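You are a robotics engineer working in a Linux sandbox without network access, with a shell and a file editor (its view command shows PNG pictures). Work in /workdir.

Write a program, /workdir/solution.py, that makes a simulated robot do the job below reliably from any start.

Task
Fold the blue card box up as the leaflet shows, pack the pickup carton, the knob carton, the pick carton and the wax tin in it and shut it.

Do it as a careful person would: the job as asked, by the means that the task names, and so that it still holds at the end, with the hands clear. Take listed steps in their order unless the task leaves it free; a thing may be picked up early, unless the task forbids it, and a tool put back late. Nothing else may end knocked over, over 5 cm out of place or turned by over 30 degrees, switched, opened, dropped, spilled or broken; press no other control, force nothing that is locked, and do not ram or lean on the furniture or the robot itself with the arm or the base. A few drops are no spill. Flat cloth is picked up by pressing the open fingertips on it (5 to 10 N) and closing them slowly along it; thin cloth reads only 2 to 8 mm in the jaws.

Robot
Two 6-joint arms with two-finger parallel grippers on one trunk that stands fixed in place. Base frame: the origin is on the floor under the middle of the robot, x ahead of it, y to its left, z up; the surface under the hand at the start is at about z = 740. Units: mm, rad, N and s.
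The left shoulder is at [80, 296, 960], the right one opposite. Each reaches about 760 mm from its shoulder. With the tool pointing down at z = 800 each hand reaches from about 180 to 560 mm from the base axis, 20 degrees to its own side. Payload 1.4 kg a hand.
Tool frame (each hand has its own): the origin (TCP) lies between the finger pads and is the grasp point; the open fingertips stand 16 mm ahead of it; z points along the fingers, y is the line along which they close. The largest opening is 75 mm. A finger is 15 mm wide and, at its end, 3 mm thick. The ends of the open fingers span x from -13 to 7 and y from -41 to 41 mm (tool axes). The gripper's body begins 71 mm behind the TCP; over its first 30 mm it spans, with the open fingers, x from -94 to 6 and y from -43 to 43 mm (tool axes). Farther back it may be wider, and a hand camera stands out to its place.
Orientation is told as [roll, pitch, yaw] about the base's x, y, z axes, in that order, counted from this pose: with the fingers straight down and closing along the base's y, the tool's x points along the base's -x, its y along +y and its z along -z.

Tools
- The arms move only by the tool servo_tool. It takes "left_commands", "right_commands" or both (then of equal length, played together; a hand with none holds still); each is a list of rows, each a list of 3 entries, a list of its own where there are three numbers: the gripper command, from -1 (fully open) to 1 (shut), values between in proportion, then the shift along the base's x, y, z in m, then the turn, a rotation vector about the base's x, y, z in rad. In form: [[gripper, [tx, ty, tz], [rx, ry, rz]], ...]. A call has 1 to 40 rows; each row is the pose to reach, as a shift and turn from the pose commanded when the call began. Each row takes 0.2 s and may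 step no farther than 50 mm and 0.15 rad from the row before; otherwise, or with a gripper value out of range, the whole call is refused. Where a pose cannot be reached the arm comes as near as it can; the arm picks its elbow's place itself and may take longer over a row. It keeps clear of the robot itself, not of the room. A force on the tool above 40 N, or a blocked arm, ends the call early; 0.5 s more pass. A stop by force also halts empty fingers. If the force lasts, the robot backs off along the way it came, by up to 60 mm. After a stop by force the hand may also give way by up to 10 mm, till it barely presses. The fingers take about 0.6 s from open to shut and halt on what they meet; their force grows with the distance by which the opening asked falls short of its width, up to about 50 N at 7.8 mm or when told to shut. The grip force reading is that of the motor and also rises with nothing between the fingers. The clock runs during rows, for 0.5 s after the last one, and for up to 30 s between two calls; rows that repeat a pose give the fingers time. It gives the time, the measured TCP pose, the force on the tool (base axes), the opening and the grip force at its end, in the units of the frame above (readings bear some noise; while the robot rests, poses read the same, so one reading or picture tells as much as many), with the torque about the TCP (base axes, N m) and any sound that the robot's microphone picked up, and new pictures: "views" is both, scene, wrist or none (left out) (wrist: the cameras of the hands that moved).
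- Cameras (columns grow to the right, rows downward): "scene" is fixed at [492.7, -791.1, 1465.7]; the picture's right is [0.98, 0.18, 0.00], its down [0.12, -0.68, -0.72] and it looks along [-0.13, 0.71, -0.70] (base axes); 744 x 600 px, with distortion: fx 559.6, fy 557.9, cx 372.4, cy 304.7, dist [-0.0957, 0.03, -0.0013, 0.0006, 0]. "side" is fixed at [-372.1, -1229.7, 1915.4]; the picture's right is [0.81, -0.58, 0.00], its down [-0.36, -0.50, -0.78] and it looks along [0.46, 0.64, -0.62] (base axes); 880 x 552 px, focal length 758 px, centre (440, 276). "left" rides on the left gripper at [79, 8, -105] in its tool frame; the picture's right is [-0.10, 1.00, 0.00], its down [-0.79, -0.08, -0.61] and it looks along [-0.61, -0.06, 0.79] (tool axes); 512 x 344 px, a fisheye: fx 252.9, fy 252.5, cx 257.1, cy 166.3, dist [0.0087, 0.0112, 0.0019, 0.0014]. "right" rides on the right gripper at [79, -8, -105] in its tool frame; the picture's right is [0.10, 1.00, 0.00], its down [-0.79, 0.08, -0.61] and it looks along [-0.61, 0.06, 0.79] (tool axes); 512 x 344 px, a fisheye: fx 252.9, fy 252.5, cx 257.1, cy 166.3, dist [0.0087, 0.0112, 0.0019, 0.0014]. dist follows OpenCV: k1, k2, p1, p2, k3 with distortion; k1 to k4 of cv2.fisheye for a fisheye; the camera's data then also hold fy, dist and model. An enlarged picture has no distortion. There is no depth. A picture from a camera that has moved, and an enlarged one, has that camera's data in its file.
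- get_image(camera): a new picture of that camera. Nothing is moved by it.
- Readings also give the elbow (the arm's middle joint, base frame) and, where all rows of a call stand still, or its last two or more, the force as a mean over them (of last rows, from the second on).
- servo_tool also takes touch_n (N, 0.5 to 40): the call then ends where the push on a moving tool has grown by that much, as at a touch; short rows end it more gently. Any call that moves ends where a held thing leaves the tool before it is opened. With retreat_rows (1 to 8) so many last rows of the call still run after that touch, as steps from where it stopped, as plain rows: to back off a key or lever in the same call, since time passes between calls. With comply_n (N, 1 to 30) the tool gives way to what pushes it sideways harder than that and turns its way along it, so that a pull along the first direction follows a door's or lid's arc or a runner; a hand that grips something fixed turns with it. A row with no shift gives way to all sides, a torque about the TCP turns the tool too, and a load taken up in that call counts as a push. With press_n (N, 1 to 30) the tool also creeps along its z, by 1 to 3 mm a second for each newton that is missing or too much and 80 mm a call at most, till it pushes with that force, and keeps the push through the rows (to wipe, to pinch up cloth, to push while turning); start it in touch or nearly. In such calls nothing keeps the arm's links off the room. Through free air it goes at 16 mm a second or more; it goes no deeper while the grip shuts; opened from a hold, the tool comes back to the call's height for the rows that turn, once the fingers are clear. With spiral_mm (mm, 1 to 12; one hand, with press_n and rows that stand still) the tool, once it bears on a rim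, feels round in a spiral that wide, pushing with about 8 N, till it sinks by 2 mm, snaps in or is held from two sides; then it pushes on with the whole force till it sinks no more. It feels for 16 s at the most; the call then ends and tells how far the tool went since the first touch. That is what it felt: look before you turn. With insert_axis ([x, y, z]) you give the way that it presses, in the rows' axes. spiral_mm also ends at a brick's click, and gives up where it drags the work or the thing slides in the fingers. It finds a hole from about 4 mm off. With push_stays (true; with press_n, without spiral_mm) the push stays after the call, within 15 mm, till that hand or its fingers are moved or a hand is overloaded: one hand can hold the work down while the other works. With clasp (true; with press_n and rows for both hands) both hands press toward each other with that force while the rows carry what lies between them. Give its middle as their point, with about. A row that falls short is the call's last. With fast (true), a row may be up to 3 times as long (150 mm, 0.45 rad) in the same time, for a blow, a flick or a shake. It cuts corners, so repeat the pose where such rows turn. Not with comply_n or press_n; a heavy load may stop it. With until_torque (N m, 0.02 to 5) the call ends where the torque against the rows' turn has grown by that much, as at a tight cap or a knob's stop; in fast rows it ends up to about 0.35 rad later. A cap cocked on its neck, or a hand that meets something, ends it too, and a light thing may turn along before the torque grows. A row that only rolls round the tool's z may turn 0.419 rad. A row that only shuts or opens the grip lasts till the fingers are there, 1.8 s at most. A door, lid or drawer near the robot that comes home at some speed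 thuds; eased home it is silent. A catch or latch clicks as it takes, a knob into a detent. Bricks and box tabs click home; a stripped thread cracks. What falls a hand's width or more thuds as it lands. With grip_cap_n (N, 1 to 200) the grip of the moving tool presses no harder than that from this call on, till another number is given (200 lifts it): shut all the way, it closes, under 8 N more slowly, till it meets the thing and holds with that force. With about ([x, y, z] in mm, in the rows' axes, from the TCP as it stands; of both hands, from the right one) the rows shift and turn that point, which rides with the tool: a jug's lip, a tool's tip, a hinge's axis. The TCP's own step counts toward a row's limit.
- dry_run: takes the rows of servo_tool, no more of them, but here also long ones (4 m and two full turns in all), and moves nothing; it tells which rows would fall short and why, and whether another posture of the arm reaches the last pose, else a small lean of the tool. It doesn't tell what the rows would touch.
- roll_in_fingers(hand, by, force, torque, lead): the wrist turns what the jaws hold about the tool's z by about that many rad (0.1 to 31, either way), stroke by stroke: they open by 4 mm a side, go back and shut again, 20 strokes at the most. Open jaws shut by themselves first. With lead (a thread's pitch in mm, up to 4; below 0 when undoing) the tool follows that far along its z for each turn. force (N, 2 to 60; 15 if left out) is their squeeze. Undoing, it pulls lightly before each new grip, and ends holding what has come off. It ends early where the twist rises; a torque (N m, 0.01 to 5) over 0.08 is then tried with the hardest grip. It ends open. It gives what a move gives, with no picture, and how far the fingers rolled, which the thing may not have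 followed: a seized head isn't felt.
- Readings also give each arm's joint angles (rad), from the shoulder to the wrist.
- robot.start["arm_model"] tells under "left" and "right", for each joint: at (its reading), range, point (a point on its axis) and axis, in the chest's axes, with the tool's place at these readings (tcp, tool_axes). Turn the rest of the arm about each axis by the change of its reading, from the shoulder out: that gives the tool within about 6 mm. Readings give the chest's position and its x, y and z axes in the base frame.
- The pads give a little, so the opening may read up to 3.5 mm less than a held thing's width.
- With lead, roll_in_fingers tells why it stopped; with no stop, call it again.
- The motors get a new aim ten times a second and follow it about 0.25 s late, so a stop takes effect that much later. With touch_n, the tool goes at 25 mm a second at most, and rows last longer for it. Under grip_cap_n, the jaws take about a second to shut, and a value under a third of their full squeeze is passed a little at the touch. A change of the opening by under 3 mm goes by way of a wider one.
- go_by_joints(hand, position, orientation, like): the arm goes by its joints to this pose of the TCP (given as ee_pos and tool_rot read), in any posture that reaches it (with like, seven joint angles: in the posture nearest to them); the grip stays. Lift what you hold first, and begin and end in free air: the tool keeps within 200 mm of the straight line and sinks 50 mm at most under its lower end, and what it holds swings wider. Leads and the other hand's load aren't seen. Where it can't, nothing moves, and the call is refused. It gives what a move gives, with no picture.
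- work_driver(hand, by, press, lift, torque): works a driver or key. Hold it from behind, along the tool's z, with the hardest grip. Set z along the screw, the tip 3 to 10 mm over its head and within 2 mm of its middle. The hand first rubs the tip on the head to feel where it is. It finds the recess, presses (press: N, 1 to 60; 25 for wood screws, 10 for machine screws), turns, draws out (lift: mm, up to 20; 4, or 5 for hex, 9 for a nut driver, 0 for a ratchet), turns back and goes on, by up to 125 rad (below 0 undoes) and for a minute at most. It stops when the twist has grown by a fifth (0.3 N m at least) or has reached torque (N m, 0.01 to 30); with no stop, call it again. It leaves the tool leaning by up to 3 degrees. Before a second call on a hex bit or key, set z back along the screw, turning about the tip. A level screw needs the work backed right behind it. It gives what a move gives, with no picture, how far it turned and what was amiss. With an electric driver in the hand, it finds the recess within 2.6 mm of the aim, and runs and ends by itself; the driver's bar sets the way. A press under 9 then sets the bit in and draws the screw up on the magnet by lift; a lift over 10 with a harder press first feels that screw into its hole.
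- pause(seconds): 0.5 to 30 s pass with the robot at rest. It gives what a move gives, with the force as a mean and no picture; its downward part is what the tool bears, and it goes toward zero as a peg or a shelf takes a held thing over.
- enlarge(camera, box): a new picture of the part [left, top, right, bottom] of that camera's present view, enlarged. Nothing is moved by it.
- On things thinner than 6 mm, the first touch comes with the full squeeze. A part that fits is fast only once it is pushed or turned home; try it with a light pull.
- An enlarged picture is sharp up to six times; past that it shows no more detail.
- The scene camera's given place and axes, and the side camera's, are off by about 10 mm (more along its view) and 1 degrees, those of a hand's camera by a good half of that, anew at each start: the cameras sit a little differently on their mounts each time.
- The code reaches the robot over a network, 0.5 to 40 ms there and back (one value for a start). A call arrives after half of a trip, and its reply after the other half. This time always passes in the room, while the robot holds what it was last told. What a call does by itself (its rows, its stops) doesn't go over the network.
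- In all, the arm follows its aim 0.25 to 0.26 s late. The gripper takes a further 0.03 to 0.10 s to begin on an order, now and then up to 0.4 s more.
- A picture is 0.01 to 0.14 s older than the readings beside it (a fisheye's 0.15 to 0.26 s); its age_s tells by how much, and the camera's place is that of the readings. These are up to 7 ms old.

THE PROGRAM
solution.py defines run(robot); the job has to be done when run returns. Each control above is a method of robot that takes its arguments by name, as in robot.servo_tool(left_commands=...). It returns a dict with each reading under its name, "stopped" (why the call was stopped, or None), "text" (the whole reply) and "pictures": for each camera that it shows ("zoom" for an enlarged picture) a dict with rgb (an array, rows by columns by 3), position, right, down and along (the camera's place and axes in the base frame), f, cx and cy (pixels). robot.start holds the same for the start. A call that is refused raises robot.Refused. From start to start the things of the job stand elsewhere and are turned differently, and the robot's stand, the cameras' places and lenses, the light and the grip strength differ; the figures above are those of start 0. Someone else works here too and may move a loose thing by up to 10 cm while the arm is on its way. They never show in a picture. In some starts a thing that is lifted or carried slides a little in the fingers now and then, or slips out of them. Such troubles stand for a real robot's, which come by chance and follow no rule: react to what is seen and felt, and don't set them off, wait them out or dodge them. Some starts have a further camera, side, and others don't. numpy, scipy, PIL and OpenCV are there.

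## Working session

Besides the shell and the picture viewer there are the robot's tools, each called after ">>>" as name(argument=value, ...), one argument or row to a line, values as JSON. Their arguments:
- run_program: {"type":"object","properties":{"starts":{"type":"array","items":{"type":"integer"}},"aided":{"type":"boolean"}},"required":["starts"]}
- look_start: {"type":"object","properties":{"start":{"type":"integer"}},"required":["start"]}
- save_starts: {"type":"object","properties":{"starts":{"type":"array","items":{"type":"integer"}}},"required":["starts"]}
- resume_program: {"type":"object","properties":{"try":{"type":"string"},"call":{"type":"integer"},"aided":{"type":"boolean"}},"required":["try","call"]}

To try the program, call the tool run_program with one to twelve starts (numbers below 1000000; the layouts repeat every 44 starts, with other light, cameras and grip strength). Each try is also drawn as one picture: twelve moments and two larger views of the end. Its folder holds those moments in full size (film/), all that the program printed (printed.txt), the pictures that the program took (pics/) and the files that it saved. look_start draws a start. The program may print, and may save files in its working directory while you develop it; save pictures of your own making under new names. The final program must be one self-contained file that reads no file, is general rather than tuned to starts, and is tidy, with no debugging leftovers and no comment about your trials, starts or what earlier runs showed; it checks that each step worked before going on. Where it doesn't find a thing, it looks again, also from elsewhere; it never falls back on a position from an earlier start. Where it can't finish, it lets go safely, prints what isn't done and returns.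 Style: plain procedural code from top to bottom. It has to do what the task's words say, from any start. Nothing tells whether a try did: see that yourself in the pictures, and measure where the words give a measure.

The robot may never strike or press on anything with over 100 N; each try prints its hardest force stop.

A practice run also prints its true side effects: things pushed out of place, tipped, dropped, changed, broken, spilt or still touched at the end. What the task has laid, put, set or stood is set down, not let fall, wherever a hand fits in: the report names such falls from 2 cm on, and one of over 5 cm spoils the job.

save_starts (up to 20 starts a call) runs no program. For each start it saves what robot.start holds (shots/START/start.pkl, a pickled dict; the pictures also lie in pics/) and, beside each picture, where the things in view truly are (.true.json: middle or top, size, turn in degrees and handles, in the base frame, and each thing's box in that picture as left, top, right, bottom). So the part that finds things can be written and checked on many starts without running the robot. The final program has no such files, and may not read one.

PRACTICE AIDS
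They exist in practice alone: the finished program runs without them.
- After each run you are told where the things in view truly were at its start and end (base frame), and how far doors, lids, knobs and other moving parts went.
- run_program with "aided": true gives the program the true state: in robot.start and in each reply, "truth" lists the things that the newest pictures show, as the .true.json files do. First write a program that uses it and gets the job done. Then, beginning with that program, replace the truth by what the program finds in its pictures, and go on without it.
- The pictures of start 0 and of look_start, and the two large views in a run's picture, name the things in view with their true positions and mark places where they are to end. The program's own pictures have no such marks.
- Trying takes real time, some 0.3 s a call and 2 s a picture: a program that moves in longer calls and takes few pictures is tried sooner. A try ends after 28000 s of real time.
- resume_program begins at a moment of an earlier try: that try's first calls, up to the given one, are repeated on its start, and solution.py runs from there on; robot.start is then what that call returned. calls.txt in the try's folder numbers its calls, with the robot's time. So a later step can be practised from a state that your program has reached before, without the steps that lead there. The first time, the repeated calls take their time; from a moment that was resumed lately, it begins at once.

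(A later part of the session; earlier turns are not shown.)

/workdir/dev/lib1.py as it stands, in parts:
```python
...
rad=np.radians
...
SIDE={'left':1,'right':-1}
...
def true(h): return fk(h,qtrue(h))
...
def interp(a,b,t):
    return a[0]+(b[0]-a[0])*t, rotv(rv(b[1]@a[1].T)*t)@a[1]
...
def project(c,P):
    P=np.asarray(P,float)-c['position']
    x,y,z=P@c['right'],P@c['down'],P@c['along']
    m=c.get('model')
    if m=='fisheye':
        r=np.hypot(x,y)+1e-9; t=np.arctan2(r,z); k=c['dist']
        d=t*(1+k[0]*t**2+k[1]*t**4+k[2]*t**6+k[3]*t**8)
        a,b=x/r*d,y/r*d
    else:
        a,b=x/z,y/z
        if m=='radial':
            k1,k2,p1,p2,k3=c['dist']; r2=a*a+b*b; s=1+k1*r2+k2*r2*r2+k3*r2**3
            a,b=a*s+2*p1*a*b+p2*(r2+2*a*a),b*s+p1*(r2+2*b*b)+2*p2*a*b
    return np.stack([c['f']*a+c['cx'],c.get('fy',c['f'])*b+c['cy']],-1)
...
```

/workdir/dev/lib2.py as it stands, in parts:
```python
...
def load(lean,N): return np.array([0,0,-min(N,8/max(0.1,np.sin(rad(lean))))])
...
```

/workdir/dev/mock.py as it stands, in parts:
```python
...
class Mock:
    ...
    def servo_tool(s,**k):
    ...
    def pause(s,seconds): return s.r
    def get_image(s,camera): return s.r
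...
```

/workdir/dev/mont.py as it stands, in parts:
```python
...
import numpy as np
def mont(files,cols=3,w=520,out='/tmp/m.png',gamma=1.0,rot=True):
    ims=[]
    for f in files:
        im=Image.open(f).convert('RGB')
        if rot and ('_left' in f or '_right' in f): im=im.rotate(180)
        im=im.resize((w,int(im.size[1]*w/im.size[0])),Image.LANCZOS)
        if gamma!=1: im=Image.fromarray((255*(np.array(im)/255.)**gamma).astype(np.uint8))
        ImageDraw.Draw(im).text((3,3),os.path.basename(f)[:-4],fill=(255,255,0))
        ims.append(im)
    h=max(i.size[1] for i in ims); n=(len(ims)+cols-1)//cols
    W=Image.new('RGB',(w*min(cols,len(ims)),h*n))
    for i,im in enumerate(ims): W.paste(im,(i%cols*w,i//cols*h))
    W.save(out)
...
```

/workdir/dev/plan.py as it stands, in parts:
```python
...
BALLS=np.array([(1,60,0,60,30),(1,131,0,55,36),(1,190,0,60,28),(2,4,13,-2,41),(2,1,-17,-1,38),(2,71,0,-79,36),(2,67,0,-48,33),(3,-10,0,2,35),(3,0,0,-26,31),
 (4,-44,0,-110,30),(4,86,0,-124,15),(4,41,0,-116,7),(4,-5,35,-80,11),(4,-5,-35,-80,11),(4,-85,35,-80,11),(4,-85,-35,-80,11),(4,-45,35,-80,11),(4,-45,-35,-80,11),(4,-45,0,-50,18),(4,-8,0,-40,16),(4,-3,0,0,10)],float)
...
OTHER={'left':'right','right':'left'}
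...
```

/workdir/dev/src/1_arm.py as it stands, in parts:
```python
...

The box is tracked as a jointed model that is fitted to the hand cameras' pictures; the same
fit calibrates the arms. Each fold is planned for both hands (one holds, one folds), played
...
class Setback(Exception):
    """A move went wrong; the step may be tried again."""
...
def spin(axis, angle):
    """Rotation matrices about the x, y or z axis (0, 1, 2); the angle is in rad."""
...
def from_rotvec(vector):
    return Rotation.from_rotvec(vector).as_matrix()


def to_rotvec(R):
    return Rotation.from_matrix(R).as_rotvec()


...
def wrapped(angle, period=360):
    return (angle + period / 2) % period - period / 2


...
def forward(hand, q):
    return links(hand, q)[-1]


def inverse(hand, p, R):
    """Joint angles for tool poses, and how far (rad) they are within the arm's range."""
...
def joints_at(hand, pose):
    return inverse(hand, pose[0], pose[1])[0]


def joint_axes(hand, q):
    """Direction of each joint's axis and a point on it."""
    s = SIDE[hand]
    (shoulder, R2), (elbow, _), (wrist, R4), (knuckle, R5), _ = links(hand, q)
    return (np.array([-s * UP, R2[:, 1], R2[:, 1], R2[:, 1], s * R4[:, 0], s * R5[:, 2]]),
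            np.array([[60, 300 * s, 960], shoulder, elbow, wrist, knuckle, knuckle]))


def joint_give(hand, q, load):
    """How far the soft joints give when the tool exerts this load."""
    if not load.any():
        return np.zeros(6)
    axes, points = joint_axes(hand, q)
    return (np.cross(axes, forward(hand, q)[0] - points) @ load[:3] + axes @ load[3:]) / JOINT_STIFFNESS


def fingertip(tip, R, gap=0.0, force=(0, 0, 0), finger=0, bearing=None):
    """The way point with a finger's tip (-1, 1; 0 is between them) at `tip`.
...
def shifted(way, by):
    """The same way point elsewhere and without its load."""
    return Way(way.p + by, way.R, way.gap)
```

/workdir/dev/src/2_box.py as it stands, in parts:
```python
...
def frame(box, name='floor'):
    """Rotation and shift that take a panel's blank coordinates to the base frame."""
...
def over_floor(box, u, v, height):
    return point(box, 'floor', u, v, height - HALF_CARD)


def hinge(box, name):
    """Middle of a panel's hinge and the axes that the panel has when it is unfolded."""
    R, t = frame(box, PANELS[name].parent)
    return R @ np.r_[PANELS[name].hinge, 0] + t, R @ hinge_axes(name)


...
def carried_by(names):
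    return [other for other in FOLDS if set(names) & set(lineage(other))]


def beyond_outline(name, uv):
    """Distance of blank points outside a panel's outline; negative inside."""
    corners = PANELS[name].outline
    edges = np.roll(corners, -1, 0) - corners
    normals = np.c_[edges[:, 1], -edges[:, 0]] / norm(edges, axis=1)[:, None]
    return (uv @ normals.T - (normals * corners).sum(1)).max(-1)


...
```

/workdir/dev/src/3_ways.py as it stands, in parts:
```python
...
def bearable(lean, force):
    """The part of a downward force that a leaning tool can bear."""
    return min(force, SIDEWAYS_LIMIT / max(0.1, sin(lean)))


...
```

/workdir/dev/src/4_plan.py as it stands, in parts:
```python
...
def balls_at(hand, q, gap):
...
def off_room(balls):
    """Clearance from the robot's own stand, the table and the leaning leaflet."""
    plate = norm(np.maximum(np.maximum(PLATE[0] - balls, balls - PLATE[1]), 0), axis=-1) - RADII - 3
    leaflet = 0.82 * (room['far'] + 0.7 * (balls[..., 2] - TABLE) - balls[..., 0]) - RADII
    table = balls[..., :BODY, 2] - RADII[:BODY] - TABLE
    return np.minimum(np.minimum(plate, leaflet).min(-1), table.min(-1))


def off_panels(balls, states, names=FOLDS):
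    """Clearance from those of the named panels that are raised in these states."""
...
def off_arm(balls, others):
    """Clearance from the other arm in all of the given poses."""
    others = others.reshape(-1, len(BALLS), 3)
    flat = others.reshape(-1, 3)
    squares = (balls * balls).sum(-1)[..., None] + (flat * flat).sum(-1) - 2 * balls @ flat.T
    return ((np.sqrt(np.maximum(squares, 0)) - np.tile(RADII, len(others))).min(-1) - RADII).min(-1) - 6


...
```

```bash
cd /workdir/dev/src; cat > 5_motion.py <<'EOF'
# ---------------------------------------------------------------- moving the arms

link = {}  # the robot
now = {}  # its latest readings
# For each arm: its goal (a way point), the aim last sent, the lead that makes up for joint
# friction, the true joints less the read ones, and where it holds the box down, if it does.
arms = {}
box = {}  # the box as it is believed to be


def measured(hand):
    R = Rotation.from_euler('xyz', now[hand + '_tool_rot']).as_matrix() @ DOWNWARD
    return Way(np.array(now[hand + '_ee_pos'], float), R, opening(hand))


def opening(hand):
    return float(np.clip(now[hand + '_finger_gap'], 0, 75))


def true_joints(hand):
    return joints_at(hand, measured(hand)) + arms[hand]['offset']


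def true_pose(hand):
    return Way(*forward(hand, true_joints(hand)), opening(hand))


def goal(hand):
    return arms[hand]['goal']


def balls_of(hand):
    return balls_at(hand, true_joints(hand), opening(hand))


def between(a, b, s):
    return Way(a.p + (b.p - a.p) * s, from_rotvec(to_rotvec(b.R @ a.R.T) * s) @ a.R, b.gap,
               a.load + (b.load - a.load) * s)


def apart(a, b):
    return norm(a.p - b.p), norm(to_rotvec(a.R @ b.R.T))


def send(hand, aims, **extra):
    """Plays aims as rows of servo_tool. Gives False where a held thing slipped out meanwhile."""
    arm, kept = arms[hand], True
    while aims:
        rows, last = [], arm['aim']
        for aim in aims:
            far, turned = apart(last, aim)
            count = 1 + int(max(far / 48, turned / 0.14))
            rows += [between(last, aim, (i + 1) / count) for i in range(count)]
            last = aim
        commands = [[float(np.clip(1 - row.gap / 37.5, -1, 1)), ((row.p - arm['aim'].p) / 1000).tolist(),
                     to_rotvec(row.R @ arm['aim'].R.T).tolist()] for row in rows[:40]]
        now.update(link['robot'].servo_tool(**{hand + '_commands': commands}, **extra))
        arm['aim'], aims, stop = rows[:40][-1], rows[40:], now['stopped']
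        if 'click' in now['text']:
            link['clicked'] = True
        if stop:  # a stop sets both arms' aims back to where the arms are
            holding = arms[OTHER[hand]]['aim']
            for each in SIDE:
                arms[each]['aim'] = measured(each)._replace(gap=arms[each]['aim'].gap)
            if 'left the tool' not in stop:
                raise Setback(stop)
            kept, aims = False, rows[int(stop.split('row ')[1].split()[0]) - 1:]
            send(OTHER[hand], [holding])
    return kept


def play(hand, rows):
    """Sends true way points, making up for the joints' offsets, friction and give."""
    arm, aims = arms[hand], []
    lead, before = arm['lead'], joints_at(hand, arm['goal'])
    for row in rows:
        q, slack = inverse(hand, row.p, row.R)
        lead = np.clip(lead + 1.5 * (q - before), np.minimum(-JOINT_FRICTION, lead), np.maximum(JOINT_FRICTION, lead))
        aim, before = q - arm['offset'] + lead + joint_give(hand, q, row.load), q
        if min(slack, (aim - JOINT_MIN).min(), (JOINT_MAX - aim).min()) < -0.09:
            raise Setback('out of reach')
        aims.append(Way(*forward(hand, np.clip(aim, JOINT_MIN + 0.006, JOINT_MAX - 0.006)), row.gap))
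    arm.update(goal=rows[-1], lead=lead)
    return send(hand, aims)


def move(hand, *ways, step=30):
    """Goes through way points, at most `step` mm a row."""
    rows, last = [], goal(hand)
    for way in ways:
        far, turned = apart(last, way)
        change = way.gap - last.gap
        count = max(1, int(np.ceil(max(far / step, turned / min(0.12, step / 60), abs(change) / max(1.5 * step, 6.5),
                                       norm((way.load - last.load)[:3]) / 3) - 1e-6)))
        stages = max(1, min(count, int(abs(change) / 3.2)))  # the fingers take no smaller steps
        for s in np.arange(1, count + 1) / count:
            rows.append(between(last, way, s)._replace(gap=last.gap + change * np.ceil(s * stages - 1e-9) / stages))
        last = way
    return play(hand, rows)


def grip(hand, gap, rows=3):
    return play(hand, [goal(hand)._replace(gap=gap)] * rows)


def settle(hand, within=1.2, times=2):
    """Makes up for what the joints' friction has left of the way."""
    arm = arms[hand]
    for _ in range(times):
        if norm(true_pose(hand).p - goal(hand).p) < within:
            return
        short = joints_at(hand, goal(hand)) - true_joints(hand)
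        arm['lead'] = np.clip(arm['lead'] + short * (1 + 0.5 * (short * arm['lead'] < 0)),
                              -3 * JOINT_FRICTION, 3 * JOINT_FRICTION)
        play(hand, [goal(hand)])


def wait(seconds):
    now.update(link['robot'].pause(seconds=seconds))


def set_offset(hand, offset):
    """Takes a new estimate of the joints' offsets without moving the arm."""
    arm = arms[hand]
    p, R = forward(hand, joints_at(hand, arm['goal']) + offset - arm['offset'])
    arm.update(goal=arm['goal']._replace(p=p, R=R), offset=offset)


def raised(hand, p, R, height):
    """Joint angles for these poses, lifted until the hand's lowest point is at this height."""
    corners = np.array([(0, 40, 16), (0, -40, 16), (90, 0, -115), (-94, 43, -71), (-94, -43, -71)])
    lowest = p[..., 2] + (R[..., 2, :] @ corners.T).min(-1)
    q = inverse(hand, p + np.maximum(0, height - lowest)[..., None] * UP, R)[0]
    return np.clip(q, JOINT_MIN + 0.05, JOINT_MAX - 0.05)


def route(hand, target):
    """The joint angles of a free way to the target, and whether the other arm is clear of it."""
    ends = np.array([joints_at(hand, goal(hand)), joints_at(hand, target)])
    other, best = balls_of(OTHER[hand]), None
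    for height, first, last in product((815, 860, 920, 990), (0, 130), (0, 130)):
        stops = [ends[0]]
        for way, aside in ((goal(hand), 0), (goal(hand), first), (target, last), (target, 0)):
            low = min(height, 860) if max(first, last) and not aside else height
            stops.append(raised(hand, way.p + [0, SIDE[hand] * aside, 0], way.R, low))
        stops.append(ends[1])
        legs = [np.linspace(a, b, 2 + int(np.abs(b - a).max() / 0.06))[1:] for a, b in zip(stops, stops[1:])
                if np.abs(b - a).max() > 1e-3]
        legs = [raised(hand, *forward(hand, leg), min(height, 860, TABLE + 75)) if 0 < i < len(legs) - 1 else leg
                for i, leg in enumerate(legs)]
        q = np.vstack([ends[:1], *legs])
        balls = balls_at(hand, q, np.full(len(q), max(target.gap, goal(hand).gap)))
        clear = np.array([off_arm(balls, other), off_room(balls), off_panels(balls, [box])])
        lack = np.maximum(np.minimum(12, clear[:, [0, -1]].min(1) - 3) - clear.min(1), 0)
        cost = 10 * lack.sum() + np.abs(np.diff(q, axis=0)).max(1).sum()
        if best is None or cost < best[0]:
            best = (cost, q, lack[0] < 4 and clear[0, -1] > 0)
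        if not lack.any() and not max(first, last):
            break
    return best[1:]


def travel(hand, target, *then):
    """Goes over everything to the target, and on through further way points."""
    let_go(hand)
    q, free = route(hand, target)
    if not free and arms[OTHER[hand]]['hold'] is None and not is_parked(OTHER[hand]):
        park(OTHER[hand])
        q, free = route(hand, target)
    set_offset(hand, rad(belief['mean'][OFFSETS[hand]]))
    gap = min(goal(hand).gap, target.gap)
    ways, last = [], q[0]
    for qi in q[1:-1]:
        if np.abs(qi - last).max() > 0.065:
            ways.append(Way(*forward(hand, qi), gap if len(ways) < 2 else target.gap))
            last = qi
    return move(hand, *ways, target, *then, step=45)


def parking(hand):
    return Way(np.array([290, 330.0 * SIDE[hand], 990]), DOWNWARD, goal(hand).gap)


def is_parked(hand):
    return norm(goal(hand).p - parking(hand).p) < 40


def park(hand):
    if not is_parked(hand):
        travel(hand, parking(hand))


def hold_down(hand, u, v, R, force, height=2 * HALF_CARD):
    """Presses the box on the table with the shut fingertips."""
    def at(above, down=0.0):
        return fingertip(over_floor(box, u, v, height + above), R, 0, -down * UP)
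    travel(hand, at(45), at(7))
    settle(hand, 2)
    move(hand, at(-4), at(-2, bearable(deg(np.arccos(-R[2, 2])), force)), step=4)
    arms[hand]['hold'] = (u, v)
    expect_slide(2.5)


def brace(hand, force):
    """Changes the force of a hand that holds the box down."""
    way = goal(hand)
    move(hand, fingertip(way.p + way.R @ TIP, way.R, 0, force))


def let_go(hand):
    if arms[hand]['hold'] is not None:
        arms[hand]['hold'] = None
        way = goal(hand)
        move(hand, shifted(way, 2 * UP), shifted(way, 10 * UP), step=8)
        expect_slide(2.5)


def back_off():
    """After a setback: takes all force off, opens pinching fingers and lifts both hands clear."""
    for hand in sorted(SIDE, key=lambda each: arms[each]['hold'] is not None):
        pose, asked = true_pose(hand), goal(hand).gap
        arms[hand].update(goal=pose._replace(gap=asked), lead=np.zeros(6), hold=None)
        if pose.gap > asked + 1.5:
            grip(hand, min(75, pose.gap + 16))
        if pose.p[2] < 900:
            move(hand, Way(*forward(hand, raised(hand, pose.p + 15 * UP, pose.R, 830)), goal(hand).gap), step=15)
    expect_slide(8)


EOF
cat > 6_sight.py <<'EOF'
# ---------------------------------------------------------------- seeing the box
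# One Gaussian belief holds the box's state and, for each arm, its joints' lasting offsets,
# their further offsets in the present posture, and its camera's offset on its mount.

STATE_KEYS = ['x', 'y', 'turn'] + FOLDS
OFFSETS, POSTURE, MOUNT = ({hand: len(STATE_KEYS) + 18 * i + 6 * k + np.arange(6) for i, hand in enumerate(SIDE)}
                           for k in range(3))
belief = {}
lenses = {}
Shot = namedtuple('Shot', 'hand q rgb blue contrast seen')
Camera = namedtuple('Camera', 'position axes lens')
Edges = namedtuple('Edges', 'points pixels normals panel weight')


def start_belief(start):
    spread = np.r_[200, 200, 40, np.full(len(FOLDS), 0.3), np.tile(np.r_[[1.2] * 6, [0.3] * 6, [7] * 3, [0.6] * 3], 2)]
    belief.update(mean=np.r_[400, -130, np.zeros(len(spread) - 2)], cov=np.diag(spread ** 2))
    box.update(state_of(belief['mean']))
    for hand in SIDE:
        picture, tool = start['pictures'][hand], measured(hand)
        axes = np.array([picture[k] for k in ('right', 'down', 'along')]).T
        lenses[hand] = dict(at=(picture['position'] - tool.p) @ tool.R, dist=picture['dist'],
                            axes=Rotation.from_matrix(tool.R.T @ axes).as_matrix(),
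                            focal=np.array([picture['f'], picture['fy']]),
                            centre=np.array([picture['cx'], picture['cy']]))


def state_of(mean):
    return dict(zip(STATE_KEYS, map(float, mean)))


def redraw(index, value, spread):
    belief['mean'][index] = value
    belief['cov'][index] = belief['cov'][:, index] = 0
    belief['cov'][index, index] = np.square(spread)


def expect(spread, values):
    """Sets what a move should have made of some of the box's state."""
    for key, value in values.items():
        redraw(STATE_KEYS.index(key), value, spread / 2 if key == 'turn' else spread)
    box.update(values)


def expect_slide(spread):
    """A touch may have shifted the box, and its raised panels a little."""
    loose = [3 + i for i, name in enumerate(FOLDS) if box[name] > 4]
    belief['cov'][[0, 1, 2], [0, 1, 2]] += np.square([spread, spread, spread / 2.5])
    belief['cov'][loose, loose] += 1.5 ** 2


def doubt(key):
    index = STATE_KEYS.index(key)
    return np.sqrt(belief['cov'][index, index])


def camera(shot, mean=None):
    mean = belief['mean'] if mean is None else mean
    hand, lens = shot.hand, lenses[shot.hand]
    p, R = forward(hand, shot.q + rad(mean[OFFSETS[hand]] + mean[POSTURE[hand]]))
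    mount = mean[MOUNT[hand]]
    return Camera(p + R @ (lens['at'] + mount[:3]), R @ from_rotvec(rad(mount[3:])) @ lens['axes'], lens)


def project(cam, points):
    local = (points - cam.position) @ cam.axes
    radius = np.hypot(local[..., 0], local[..., 1]) + 1e-9
    angle = np.minimum(np.arctan2(radius, local[..., 2]), 1.6)
    bent = angle * np.polyval([*cam.lens['dist'][::-1], 1], angle * angle)
    return local[..., :2] * (bent / radius)[..., None] * cam.lens['focal'] + cam.lens['centre']


def sample(image, pixels, order=1):
    return ndimage.map_coordinates(image, [pixels[..., 1], pixels[..., 0]], order=order)


def fill_hull(mask, pixels, value):
    hull = cv2.convexHull(np.round(np.clip(pixels, -2000, 2000) * 8).astype(np.int32))
    cv2.fillConvexPoly(mask, hull, value, shift=3)


def unhidden(shot):
    """The pixels of a picture that neither arm covers."""
    cam, mask = camera(shot), np.ones(shot.rgb.shape[:2], np.uint8)
    tool = true_pose(shot.hand)
    parts = [[(x, f * (tool.gap / 2 + y), TIP[2] - d) for d in (0, 40, 78) for x in (8, -13 - 0.84 * d)
              for y in (0, 3.5 + 0.26 * d)] for f in (-1, 1)]
    parts.append(list(product((-94, -40, 8), (-62, 0, 62), (-95, -58))))
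    for part in parts:
        fill_hull(mask, project(cam, tool.p + np.array(part) @ tool.R.T), 0)
    ring = np.array([(cos(a), sin(a), 0) for a in range(0, 360, 45)]) @ cam.axes.T
    other = balls_of(OTHER[shot.hand])
    for group in ([0, 1, 2], [2, 3, 4], [3, 4, 5, 6], [3, 7, 8], [8, 9], [9, 10, 11], list(range(12, len(BALLS)))):
        if ((other[group] - cam.position) @ cam.axes[:, 2]).min() > 5:
            fill_hull(mask, project(cam, other[group, None] + (RADII[group, None, None] + 5) * ring).reshape(-1, 2), 0)
    rows, columns = np.indices(mask.shape)
    mask[np.hypot(columns - cam.lens['centre'][0], rows - cam.lens['centre'][1]) > 275] = 0
    return cv2.erode(mask, np.ones((9, 9), np.uint8), borderValue=0)


def make_shot(hand, rgb):
    """A picture with its blueness (1 on the card, 0 or less on all else) and its free pixels."""
    redraw(POSTURE[hand], 0, 0.3 + 0.06 * norm(goal(hand).load[:3]))
    smooth = cv2.GaussianBlur(rgb.astype(np.float32), (0, 0), 0.7)
    blue = (smooth[..., 2] - smooth[..., 0]) / (smooth.sum(-1) + 40)
    card = blue[blue > 0.1]
    shot = Shot(hand, joints_at(hand, measured(hand)), smooth, blue / (np.median(card) if len(card) > 500 else 0.25),
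                smooth[..., 2] - 0.8 * smooth[..., 0], None)
    return shot._replace(seen=unhidden(shot))


def take_shot(hand):
    now['pictures'] = {}
    send(hand, [arms[hand]['aim']], views='wrist')
    pictures = now['pictures'] if hand in now['pictures'] else link['robot'].get_image(camera=hand)['pictures']
    return make_shot(hand, pictures[hand]['rgb'])


def rim_samples(name, spacing=6.0):
    """Points round a panel: u, v, the outward direction, and whether the card is cut there."""
    corners, rows = PANELS[name].outline, []
    hinges = [other for other in FOLDS if name in (other, PANELS[other].parent)]
    for a, b in zip(corners, np.roll(corners, -1, 0)):
        length = norm(b - a)
        along = (b - a) / length
        cut = all(np.abs((np.array([a, b]) - PANELS[other].hinge) @ PANELS[other].outward).max() > 0.1 for other in hinges)
        rows += [(*(a + along * s), along[1], -along[0], cut) for s in np.arange(4, length - 3, spacing)]
    return np.array(rows)


RIMS = {name: rim_samples(name) for name in PANELS}


def first_hit(frames, origin, rays):
    """How far along each ray, in ray lengths, it first meets the card."""
    nearest = np.full(len(rays), np.inf)
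    for name, (R, t) in frames.items():
        start, step = (origin - t) @ R, rays @ R
        s = -start[2] / np.where(np.abs(step[:, 2]) < 1e-9, 1e-9, step[:, 2])
        hit = (s > 0) & (s < nearest) & (beyond_outline(name, start[:2] + s[:, None] * step[:, :2]) < 0)
        nearest[hit] = s[hit]
    return nearest


def edges_in_view(shot, mean, names=PANELS):
    """The places at which the picture should show blue card ending against something else."""
    cam, state = camera(shot, mean), state_of(mean)
    frames = {name: frame(state, name) for name in PANELS}
    parts = []
    for index, (name, (R, t)) in enumerate(frames.items()):
        if name in names:
            rim, face = RIMS[name], R[:, 2] * np.sign((cam.position - t) @ R[:, 2])
            parts.append(np.c_[rim[:, :2] @ R[:, :2].T + t + HALF_CARD * face, rim[:, 2:4] @ R[:, :2].T,
                               np.tile(face, (len(rim), 1)), rim[:, 4], np.full(len(rim), index)])
    parts = np.vstack(parts)
    parts = parts[sample(shot.seen, project(cam, parts[:, :3]), 0) > 0]
    points, outward, face, cut = parts[:, :3], parts[:, 3:6], parts[:, 6:9], parts[:, 9] > 0
    rays, along = points - cam.position, np.cross(face, outward)
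    pixel = norm(rays, axis=1) / cam.lens['focal'][0]
    aside = np.cross(along, rays)
    aside *= (np.sign((aside * outward).sum(1)) / (norm(aside, axis=1) + 1e-9))[:, None]
    rim_width = -2 * HALF_CARD * (face * aside).sum(1) * cut / pixel
    open_view = first_hit(frames, cam.position, rays - 1.5 * pixel[:, None] * aside) > 1 - 1 / (pixel * 253)
    against_card = np.isfinite(first_hit(frames, cam.position, rays + 3 * pixel[:, None] * aside))
    keep = open_view & (~against_card | (rim_width > 2.2)) & (norm(np.cross(along, rays), axis=1) > 70 * pixel)
    points = points[keep]
    pixels = project(cam, points)
    normals = (project(cam, points + along[keep]) - pixels)[:, ::-1] * [1, -1]
    normals *= (np.sign((normals * (project(cam, points + aside[keep]) - pixels)).sum(1)) / norm(normals, axis=1))[:, None]
    return Edges(points, pixels, normals, parts[keep, 10].astype(int), np.where(cut[keep], 1.0, 0.4))


def find_edges(shot, edges, reach):
    """How far along its normal each edge lies in the picture; NaN where there is none."""
    s = np.arange(-reach.max() - 3, reach.max() + 3.1, 0.5)
    lines = edges.pixels[:, None] + edges.normals[:, None] * s[:, None]
    blue, contrast, seen = sample(shot.blue, lines), sample(shot.contrast, lines), sample(shot.seen, lines, 0)
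    drop = contrast[:, 3:-7] - contrast[:, 7:-3]
    inside, outside = blue[:, 1:-11], blue[:, 10:-2]
    left, peak, right, s = drop[:, :-2], drop[:, 1:-1], drop[:, 2:], s[6:-6]
    good = ((peak >= left) & (peak > right) & (peak > 5) & (inside > 0.4) & (inside - outside > 0.3)
            & (seen[:, 10:-2] > 0) & (np.abs(s) <= reach[:, None]))
    rating = good * np.minimum(inside - outside, 1) * np.exp(-0.7 * (s / reach[:, None]) ** 2)
    i, k = np.arange(len(rating)), rating.argmax(1)
    bend = np.minimum(left[i, k] - 2 * peak[i, k] + right[i, k], -1e-6)
    return np.where(good[i, k], s[k] + np.clip(0.25 * (left[i, k] - right[i, k]) / bend, -0.5, 0.5), np.nan)


def edge_slopes(shot, mean, edges):
    """How each edge moves along its normal, in pixels, with each number of the belief."""
    hand, cam, state, points = shot.hand, camera(shot, mean), state_of(mean), edges.points
    gradient = np.stack([((project(cam, points + 0.5 * e) - edges.pixels) * edges.normals).sum(1) / 0.5
                         for e in np.eye(3)], 1)

    def about(axis, pivot):
        return rad((np.cross(points - pivot, gradient) * axis).sum(1))
    slopes = np.zeros((len(points), len(mean)))
    slopes[:, :2] = gradient[:, :2]
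    slopes[:, 2] = about(UP, frame(state)[1])
    for i, name in enumerate(FOLDS):
        pivot, axes = hinge(state, name)
        moved = [list(PANELS).index(other) for other in carried_by([name])]
        slopes[:, 3 + i] = about(axes[:, 0], pivot) * np.isin(edges.panel, moved)
    q = shot.q + rad(mean[OFFSETS[hand]] + mean[POSTURE[hand]])
    slopes[:, OFFSETS[hand]] = slopes[:, POSTURE[hand]] = -np.stack([about(*j) for j in zip(*joint_axes(hand, q))], 1)
    R = forward(hand, q)[1]
    slopes[:, MOUNT[hand]] = -np.c_[gradient @ R, np.stack([about(axis, cam.position) for axis in R.T], 1)]
    return slopes


def fit(shot, mean, prior, names=PANELS, widest=24.0):
    """Fits the belief to the named panels' edges. Gives its mean and covariance."""
    mean, cov, stiffness = mean.copy(), belief['cov'], np.linalg.inv(belief['cov'])
    for widest in np.maximum(widest * 0.62 ** np.arange(8), 2.5):
        edges = edges_in_view(shot, mean, names)
        if len(edges.points) < 8:
            break
        slopes = edge_slopes(shot, mean, edges)
        reach = np.clip(3 * np.sqrt(((slopes @ belief['cov']) * slopes).sum(1)), 2.5, widest)
        off = find_edges(shot, edges, reach)
        found = np.isfinite(off)
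        slopes, off, scale, change = slopes[found], off[found], np.maximum(reach[found] / 3, 0.8), np.zeros(len(mean))
        for _ in range(4):
            weight = edges.weight[found] / (1 + ((off - slopes @ change) / scale) ** 2) / np.maximum(scale, 1.5) ** 2
            cov = np.linalg.inv(stiffness + slopes.T * weight @ slopes)
            change = cov @ (slopes.T @ (weight * off) + stiffness @ (prior - mean))
        mean += change
    return mean, (cov + cov.T) / 2


def agreement(shot, mean, names=PANELS):
    """For each edge that should be in view: its panel, its weight, and whether it is there."""
    edges = edges_in_view(shot, mean, names)
    if not len(edges.points):
        return edges.panel, edges.weight, np.zeros(0, bool)
    return edges.panel, edges.weight, np.isfinite(find_edges(shot, edges, np.full(len(edges.points), 1.8)))


def scan_fold(shot, mean, name):
    """The angle of a fold that agrees best with the picture."""
    index = STATE_KEYS.index(name)
    angles = np.arange(-30 if 'ear' in name else -2, 126, 2.0)
    ratings = []
    for angle in angles:
        trial = mean.copy()
        trial[index] = angle
        _, weight, there = agreement(shot, trial, carried_by([name]))
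        ratings.append((weight * (there - 0.4)).sum() - 0.5 * np.log1p(((angle - mean[index]) / doubt(name)) ** 2))
    return angles[np.argmax(np.convolve(ratings, [0.25, 0.5, 0.25], 'same'))]


def search_box(shot, mean, span, turns):
    """The box's place, within a span of the believed one, that best covers the picture's blue."""
    cam, state = camera(shot, mean), state_of(mean)
    frames = {name: frame(state, name) for name in PANELS}
    R, t = frames['floor']
    card, around = [], []
    for name, (Q, s) in frames.items():
        rim = RIMS[name][::6]
        card.append((rim[:, :2] - 6 * rim[:, 2:4]) @ Q[:, :2].T + s)
        around.append((rim[:, :2] + 12 * rim[:, 2:4]) @ Q[:, :2].T + s)
    card, around = np.vstack(card), np.vstack(around)
    around = around[np.isinf(first_hit(frames, cam.position, around - cam.position))]
    local = (np.vstack([card, around]) - t) @ R
    signs = np.r_[np.ones(len(card)), -np.ones(len(around)) * len(card) / len(around)]
    evidence = cv2.GaussianBlur((2 * np.clip(2 * shot.blue, 0, 1) - 1) * shot.seen, (0, 0), 2.5)
    signs_on_blue, best = np.maximum(evidence, 0) + 0.35 * np.minimum(evidence, 0), mean[:3]
    for span, turns, count in ((span, turns, 21), (span / 7, turns / 7, 7)):
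        shifts = np.array([(*best[:2] + d, t[2]) for d in product(np.linspace(-span, span, count), repeat=2)])
        turns = best[2] + np.linspace(-turns, turns, count)
        ratings = np.array([sample(signs_on_blue, project(cam, shifts[:, None] + local @ spin(2, rad(turn)).T), 0) @ signs
                            for turn in turns])
        i, k = np.unravel_index(ratings.argmax(), ratings.shape)
        best = np.r_[shifts[k, :2], turns[i]]
    return best


def quality(shot, mean):
    _, weight, there = agreement(shot, mean)
    return (weight * there).sum() / (weight.sum() + 8)


def study(shot):
    """Brings the belief up to date with a picture. Tells whether the picture bore it out."""
    prior = belief['mean'].copy()
    loose = [name for name in FOLDS if doubt(name) > 6]
    firm = [name for name in PANELS if name not in carried_by(loose)]
    mean = fit(shot, prior, prior, firm)[0] if doubt('x') < 50 else prior
    _, weight, there = agreement(shot, mean, firm)
    lost = doubt('x') >= 50 or (weight * there).sum() < 0.65 * weight.sum()
    kept = belief['cov'].copy()
    if lost:
        start = prior.copy()
        start[:3] = search_box(shot, prior, *((220, 60) if doubt('x') >= 50 else (120, 35)))
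        belief['cov'][[0, 1, 2], [0, 1, 2]] += np.square([12, 12, 5])
        other = fit(shot, start, start, firm)[0]
        if quality(shot, other) > quality(shot, mean) + 0.05:
            mean, prior = other, start
        else:
            belief['cov'] = kept.copy()
    panel, _, there = agreement(shot, mean)
    for index, name in enumerate(PANELS):  # a panel that is not where it should be is sought, too
        own = there[panel == index]
        if name != 'floor' and (name in loose or len(own) > 7 and own.mean() < 0.3):
            trial = mean.copy()
            trial[2 + index] = scan_fold(shot, mean, name)
            if name in loose or quality(shot, trial) > quality(shot, mean) + 0.03:
                mean = trial
                prior[2 + index] = mean[2 + index]
                belief['cov'][2 + index, 2 + index] += 8 ** 2
                panel, _, there = agreement(shot, mean)
    mean, cov = fit(shot, mean, prior, widest=4.0)
    if quality(shot, mean) < 0.55:
        belief['cov'] = kept
        return False
    panel, _, there = agreement(shot, mean)
    unsure = {name: box[name] for name in loose
              if there[np.isin(panel, [list(PANELS).index(n) for n in carried_by([name])])].sum() < 6}
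    belief.update(mean=mean, cov=cov)
    box.update(state_of(mean))
    expect(15, unsure)
    set_offset(shot.hand, rad(mean[OFFSETS[shot.hand]] + mean[POSTURE[shot.hand]]))
    return True


def calibrate_mount(shots):
    """Finds the open fingertips, dark in every picture, and from them the camera's place."""
    hand = shots[0].hand
    brightest = np.max([shot.rgb.max(-1) / np.percentile(shot.rgb.max(-1), 75) for shot in shots], 0)
    dark = np.clip((0.75 - brightest) / 0.4, 0, 1)
    labels = ndimage.label(dark > 0.5)[0]
    gripper = labels == np.bincount(labels[-40:, 150:360].ravel())[1:].argmax() + 1
    tool = forward(hand, shots[0].q)
    tips = tool[0] + np.array([(5.0, -39, 16), (5.0, 39, 16)]) @ tool[1].T
    mean = belief['mean'] * 0
    found = []
    for column, row in np.round(project(camera(shots[0], mean), tips)).astype(int):
        window = np.s_[row - 45:row + 55, column - 45:column + 45]
        part = dark[window] * ndimage.binary_dilation(gripper[window], iterations=2)
        widths = part.sum(1)
        top = np.argmax(widths > 2.5)
        if not 0 < top < 90 or widths[top + 8] > 18:
            return False
        middle = (part[top:top + 2] * np.arange(90)).sum() / widths[top:top + 2].sum()
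        found.append((column - 45 + middle, row - 45 + np.interp(2.5, widths[top - 1:top + 1], [top - 1, top])))
    index, cov = MOUNT[hand], belief['cov'][np.ix_(MOUNT[hand], MOUNT[hand])]
    for _ in range(4):
        def pixels(change):
            trial = mean.copy()
            trial[index] += change
            return project(camera(shots[0], trial), tips).ravel()
        slopes = np.array([(pixels(0.01 * e) - pixels(0)) / 0.01 for e in np.eye(6)]).T
        gain = cov @ slopes.T @ np.linalg.inv(slopes @ cov @ slopes.T + 0.6 ** 2 * np.eye(4))
        mean[index] = gain @ (np.ravel(found) - pixels(0) + slopes @ mean[index])
    belief['mean'][index] = mean[index]
    belief['cov'][np.ix_(index, index)] = cov - gain @ slopes @ cov
    return True


EOF
cat > /workdir/dev/off.py <<'EOF'
"""offline helpers: loads the sources into this namespace"""
import glob,time,sys,pickle,json,os
exec(''.join(open(f).read() for f in sorted(glob.glob('/workdir/dev/src/[0-9]_*.py'))))
np.set_printoptions(precision=1,suppress=True,linewidth=170)
def boot(r):
    now.clear(); now.update(r)
    for h in SIDE: arms[h]=dict(goal=measured(h),aim=measured(h),lead=np.zeros(6),offset=np.zeros(6),hold=None)
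    start_belief(r)
def truth_of(s):
    T={}
    for f in glob.glob(f'/workdir/shots/{s}/pics/*.true.json'):
        for t in json.load(open(f))['things']: T[t['name']]=t
    return T
def overlay(shot,mean=None,k=1.5,g=0.7):
    mean=belief['mean'] if mean is None else mean
    im=(255*(np.clip(shot.rgb,0,255)/255)**g).astype(np.uint8); im[shot.seen==0]//=2
    im=cv2.resize(im,None,fx=k,fy=k,interpolation=cv2.INTER_CUBIC)
    e=edges_in_view(shot,mean); there=agreement(shot,mean)[2]
    for p,t in zip(e.pixels,there): cv2.circle(im,tuple(np.round((p+.5)*k-.5).astype(int).tolist()),1,(0,255,0) if t else (255,0,0),-1)
    return im
def montage(ims,cols,path='/tmp/m.png'):
    ims=list(ims)
    while len(ims)%cols: ims.append(ims[0]*0)
    cv2.imwrite(path,np.vstack([np.hstack(ims[i:i+cols]) for i in range(0,len(ims),cols)])[...,::-1])
EOF
cat > /tmp/t.py <<'EOF'
exec(open('/workdir/dev/off.py').read())
ims=[];M=[]
for s in range(20):
    r=pickle.load(open(f'/workdir/shots/{s}/start.pkl','rb')); boot(r); T=truth_of(s)['blue card box']; t0=time.time(); o=[]
    for h in('right','left'):
        shot=make_shot(h,r['pictures'][h]['rgb']); c=calibrate_mount([shot]); shot=shot._replace(seen=unhidden(shot)); ok=study(shot); o+=[c,ok,round(quality(shot,belief['mean']),2)]
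        if c: M.append(belief['mean'][MOUNT[h]].copy())
        if s in(1,5,11): ims.append(overlay(shot))
    print(s,*o,np.array([box['x']-T['centre'][0],box['y']-T['centre'][1],wrapped(box['turn']-T['yaw']-180)]),belief['mean'][OFFSETS['right']],belief['mean'][MOUNT['right']],f'{time.time()-t0:.1f}s')
print(np.mean(M,0),np.std(M,0),len(M))
montage(ims,2)
EOF
cd /workdir; export OMP_NUM_THREADS=1 OPENBLAS_NUM_THREADS=1; python3 /tmp/t.py
```

```text
0 True True 0.92 True True 0.93 [4.7 1.9 0.9] [ 0.2 -0.3  0.3 -0.1  1.3 -0.8] [ 3.6 -3.1  1.4 -0.  -0.2  0. ] 0.5s
1 True True 0.92 True True 0.89 [-0.4 -3.9 -1.5] [ 0.4 -0.1  0.2 -0.2 -1.  -0.5] [-5.  -1.8  3.1 -0.4 -0.   0.1] 0.5s
2 True True 0.91 True True 0.69 [7.3 4.5 4.3] [-0.8  0.  -0.1  0.2 -0.7  0.5] [-5.2  2.8  3.  -0.2  0.1  0.2] 0.4s
3 True True 0.94 True True 0.87 [ 1.9 -1.8 -0.6] [-0.2  0.1  0.1  1.1  2.   0.3] [ 4.2  5.8 -5.   0.5  0.   0. ] 0.5s
4 True True 0.93 True True 0.93 [ 3.5 -1.5 -0.7] [ 0.5  0.2 -0.2 -0.   1.8 -0.4] [ 6.7  6.8 -6.7  0.1 -0.2  0.2] 0.5s
5 True True 0.88 True True 0.91 [-37.6   1.5  -7. ] [-1.9 -0.2 -0.6 -1.5  1.  -0.1] [ 3.2 -3.6 -0.1  0.2 -0.2 -0.5] 0.7s
6 True True 0.94 True True 0.92 [-7.3 -4.2 -2.8] [ 0.7  0.1  0.3  1.1 -0.3 -1.1] [ 1.8 -4.3 -0.8 -0.   0.3  0. ] 0.5s
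7 True True 0.95 True True 0.89 [ 5.2 -3.   1.4] [-0.5 -0.1 -0.6 -1.3 -0.5  1.2] [ 3.1  3.4  5.  -0.1 -0.1  0.2] 0.5s
8 True True 0.93 True True 0.92 [-2.   0.4  0.1] [-0.4  0.2  0.1  1.9  1.6 -0.5] [-3.5  2.4 -0.4  0.4  0.2  0.2] 0.5s
9 True True 0.94 False True 0.88 [-4.2  4.4 -0.4] [ 0.6 -0.1  0.1  0.5  0.5 -0.1] [-2.8  2.7 -3.1  0.1 -0.1  0.1] 0.5s
10 True True 0.9 True True 0.8 [14.3  3.7  0.3] [ 0.3 -0.3 -0.5 -2.   0.1  0.1] [-0.3 -5.   0.2  0.4 -0.5 -0.7] 0.4s
11 True True 0.88 False True 0.77 [-0.6  4.  -0. ] [ 0.6 -0.2 -0.3 -0.5  0.8 -0.5] [ 5.5  1.1 -6.3  0.1 -0.2 -0.3] 0.5s
12 True True 0.92 True True 0.86 [-2.5 -7.4 -1.2] [-0.6  0.   0.3  1.   1.6  0.8] [-12.2   3.3  14.5   0.5  -0.1   0.1] 0.5s
13 True True 0.93 False True 0.74 [3.6 2.8 1.8] [-0.1 -0.   0.2  0.8  0.6  0.1] [-4.8 -1.   8.2  0.7  0.1 -0.7] 0.5s
14 True True 0.94 False True 0.85 [ 4.4 -0.5  0. ] [-0.4 -0.1 -0.   0.2  0.6  0.2] [-0.6  4.6  4.1  0.1  0.   0. ] 0.5s
15 True True 0.91 True True 0.89 [-0.8  1.9  0.4] [-1.2  0.1  0.2  1.6 -1.1  1.3] [-10.2   5.1   2.5   0.3   0.4  -0.3] 0.5s
16 True True 0.95 True True 0.9 [20.   2.4  1.1] [-1.2  0.2 -0.7 -1.4  0.3  1.3] [-6.   1.   5.7  0.3 -0.2 -0.4] 0.5s
17 True True 0.94 True True 0.93 [10.5  2.9  1.8] [ 0.6 -0.2 -0.6 -1.8  2.1 -0.7] [-1.1  0.2  2.   0.2 -0.6 -0. ] 0.5s
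18 True True 0.91 True True 0.9 [-0.8 -0.5 -0.7] [ 0.7 -0.1  0.1  0.3  1.4 -1. ] [-0.6 -1.1  2.7  0.2 -0.1  0. ] 0.5s
19 True True 0.94 True True 0.88 [6.4 3.4 1.3] [-0.5  0.1 -0.1  0.5  0.2  0. ] [ 2.8 -3.1  5.   0.3  0.3 -0.3] 0.5s
[-1.8 -0.   1.5  0.1 -0.1 -0.1] [5.1 3.7 5.1 0.3 0.2 0.3] 36
```

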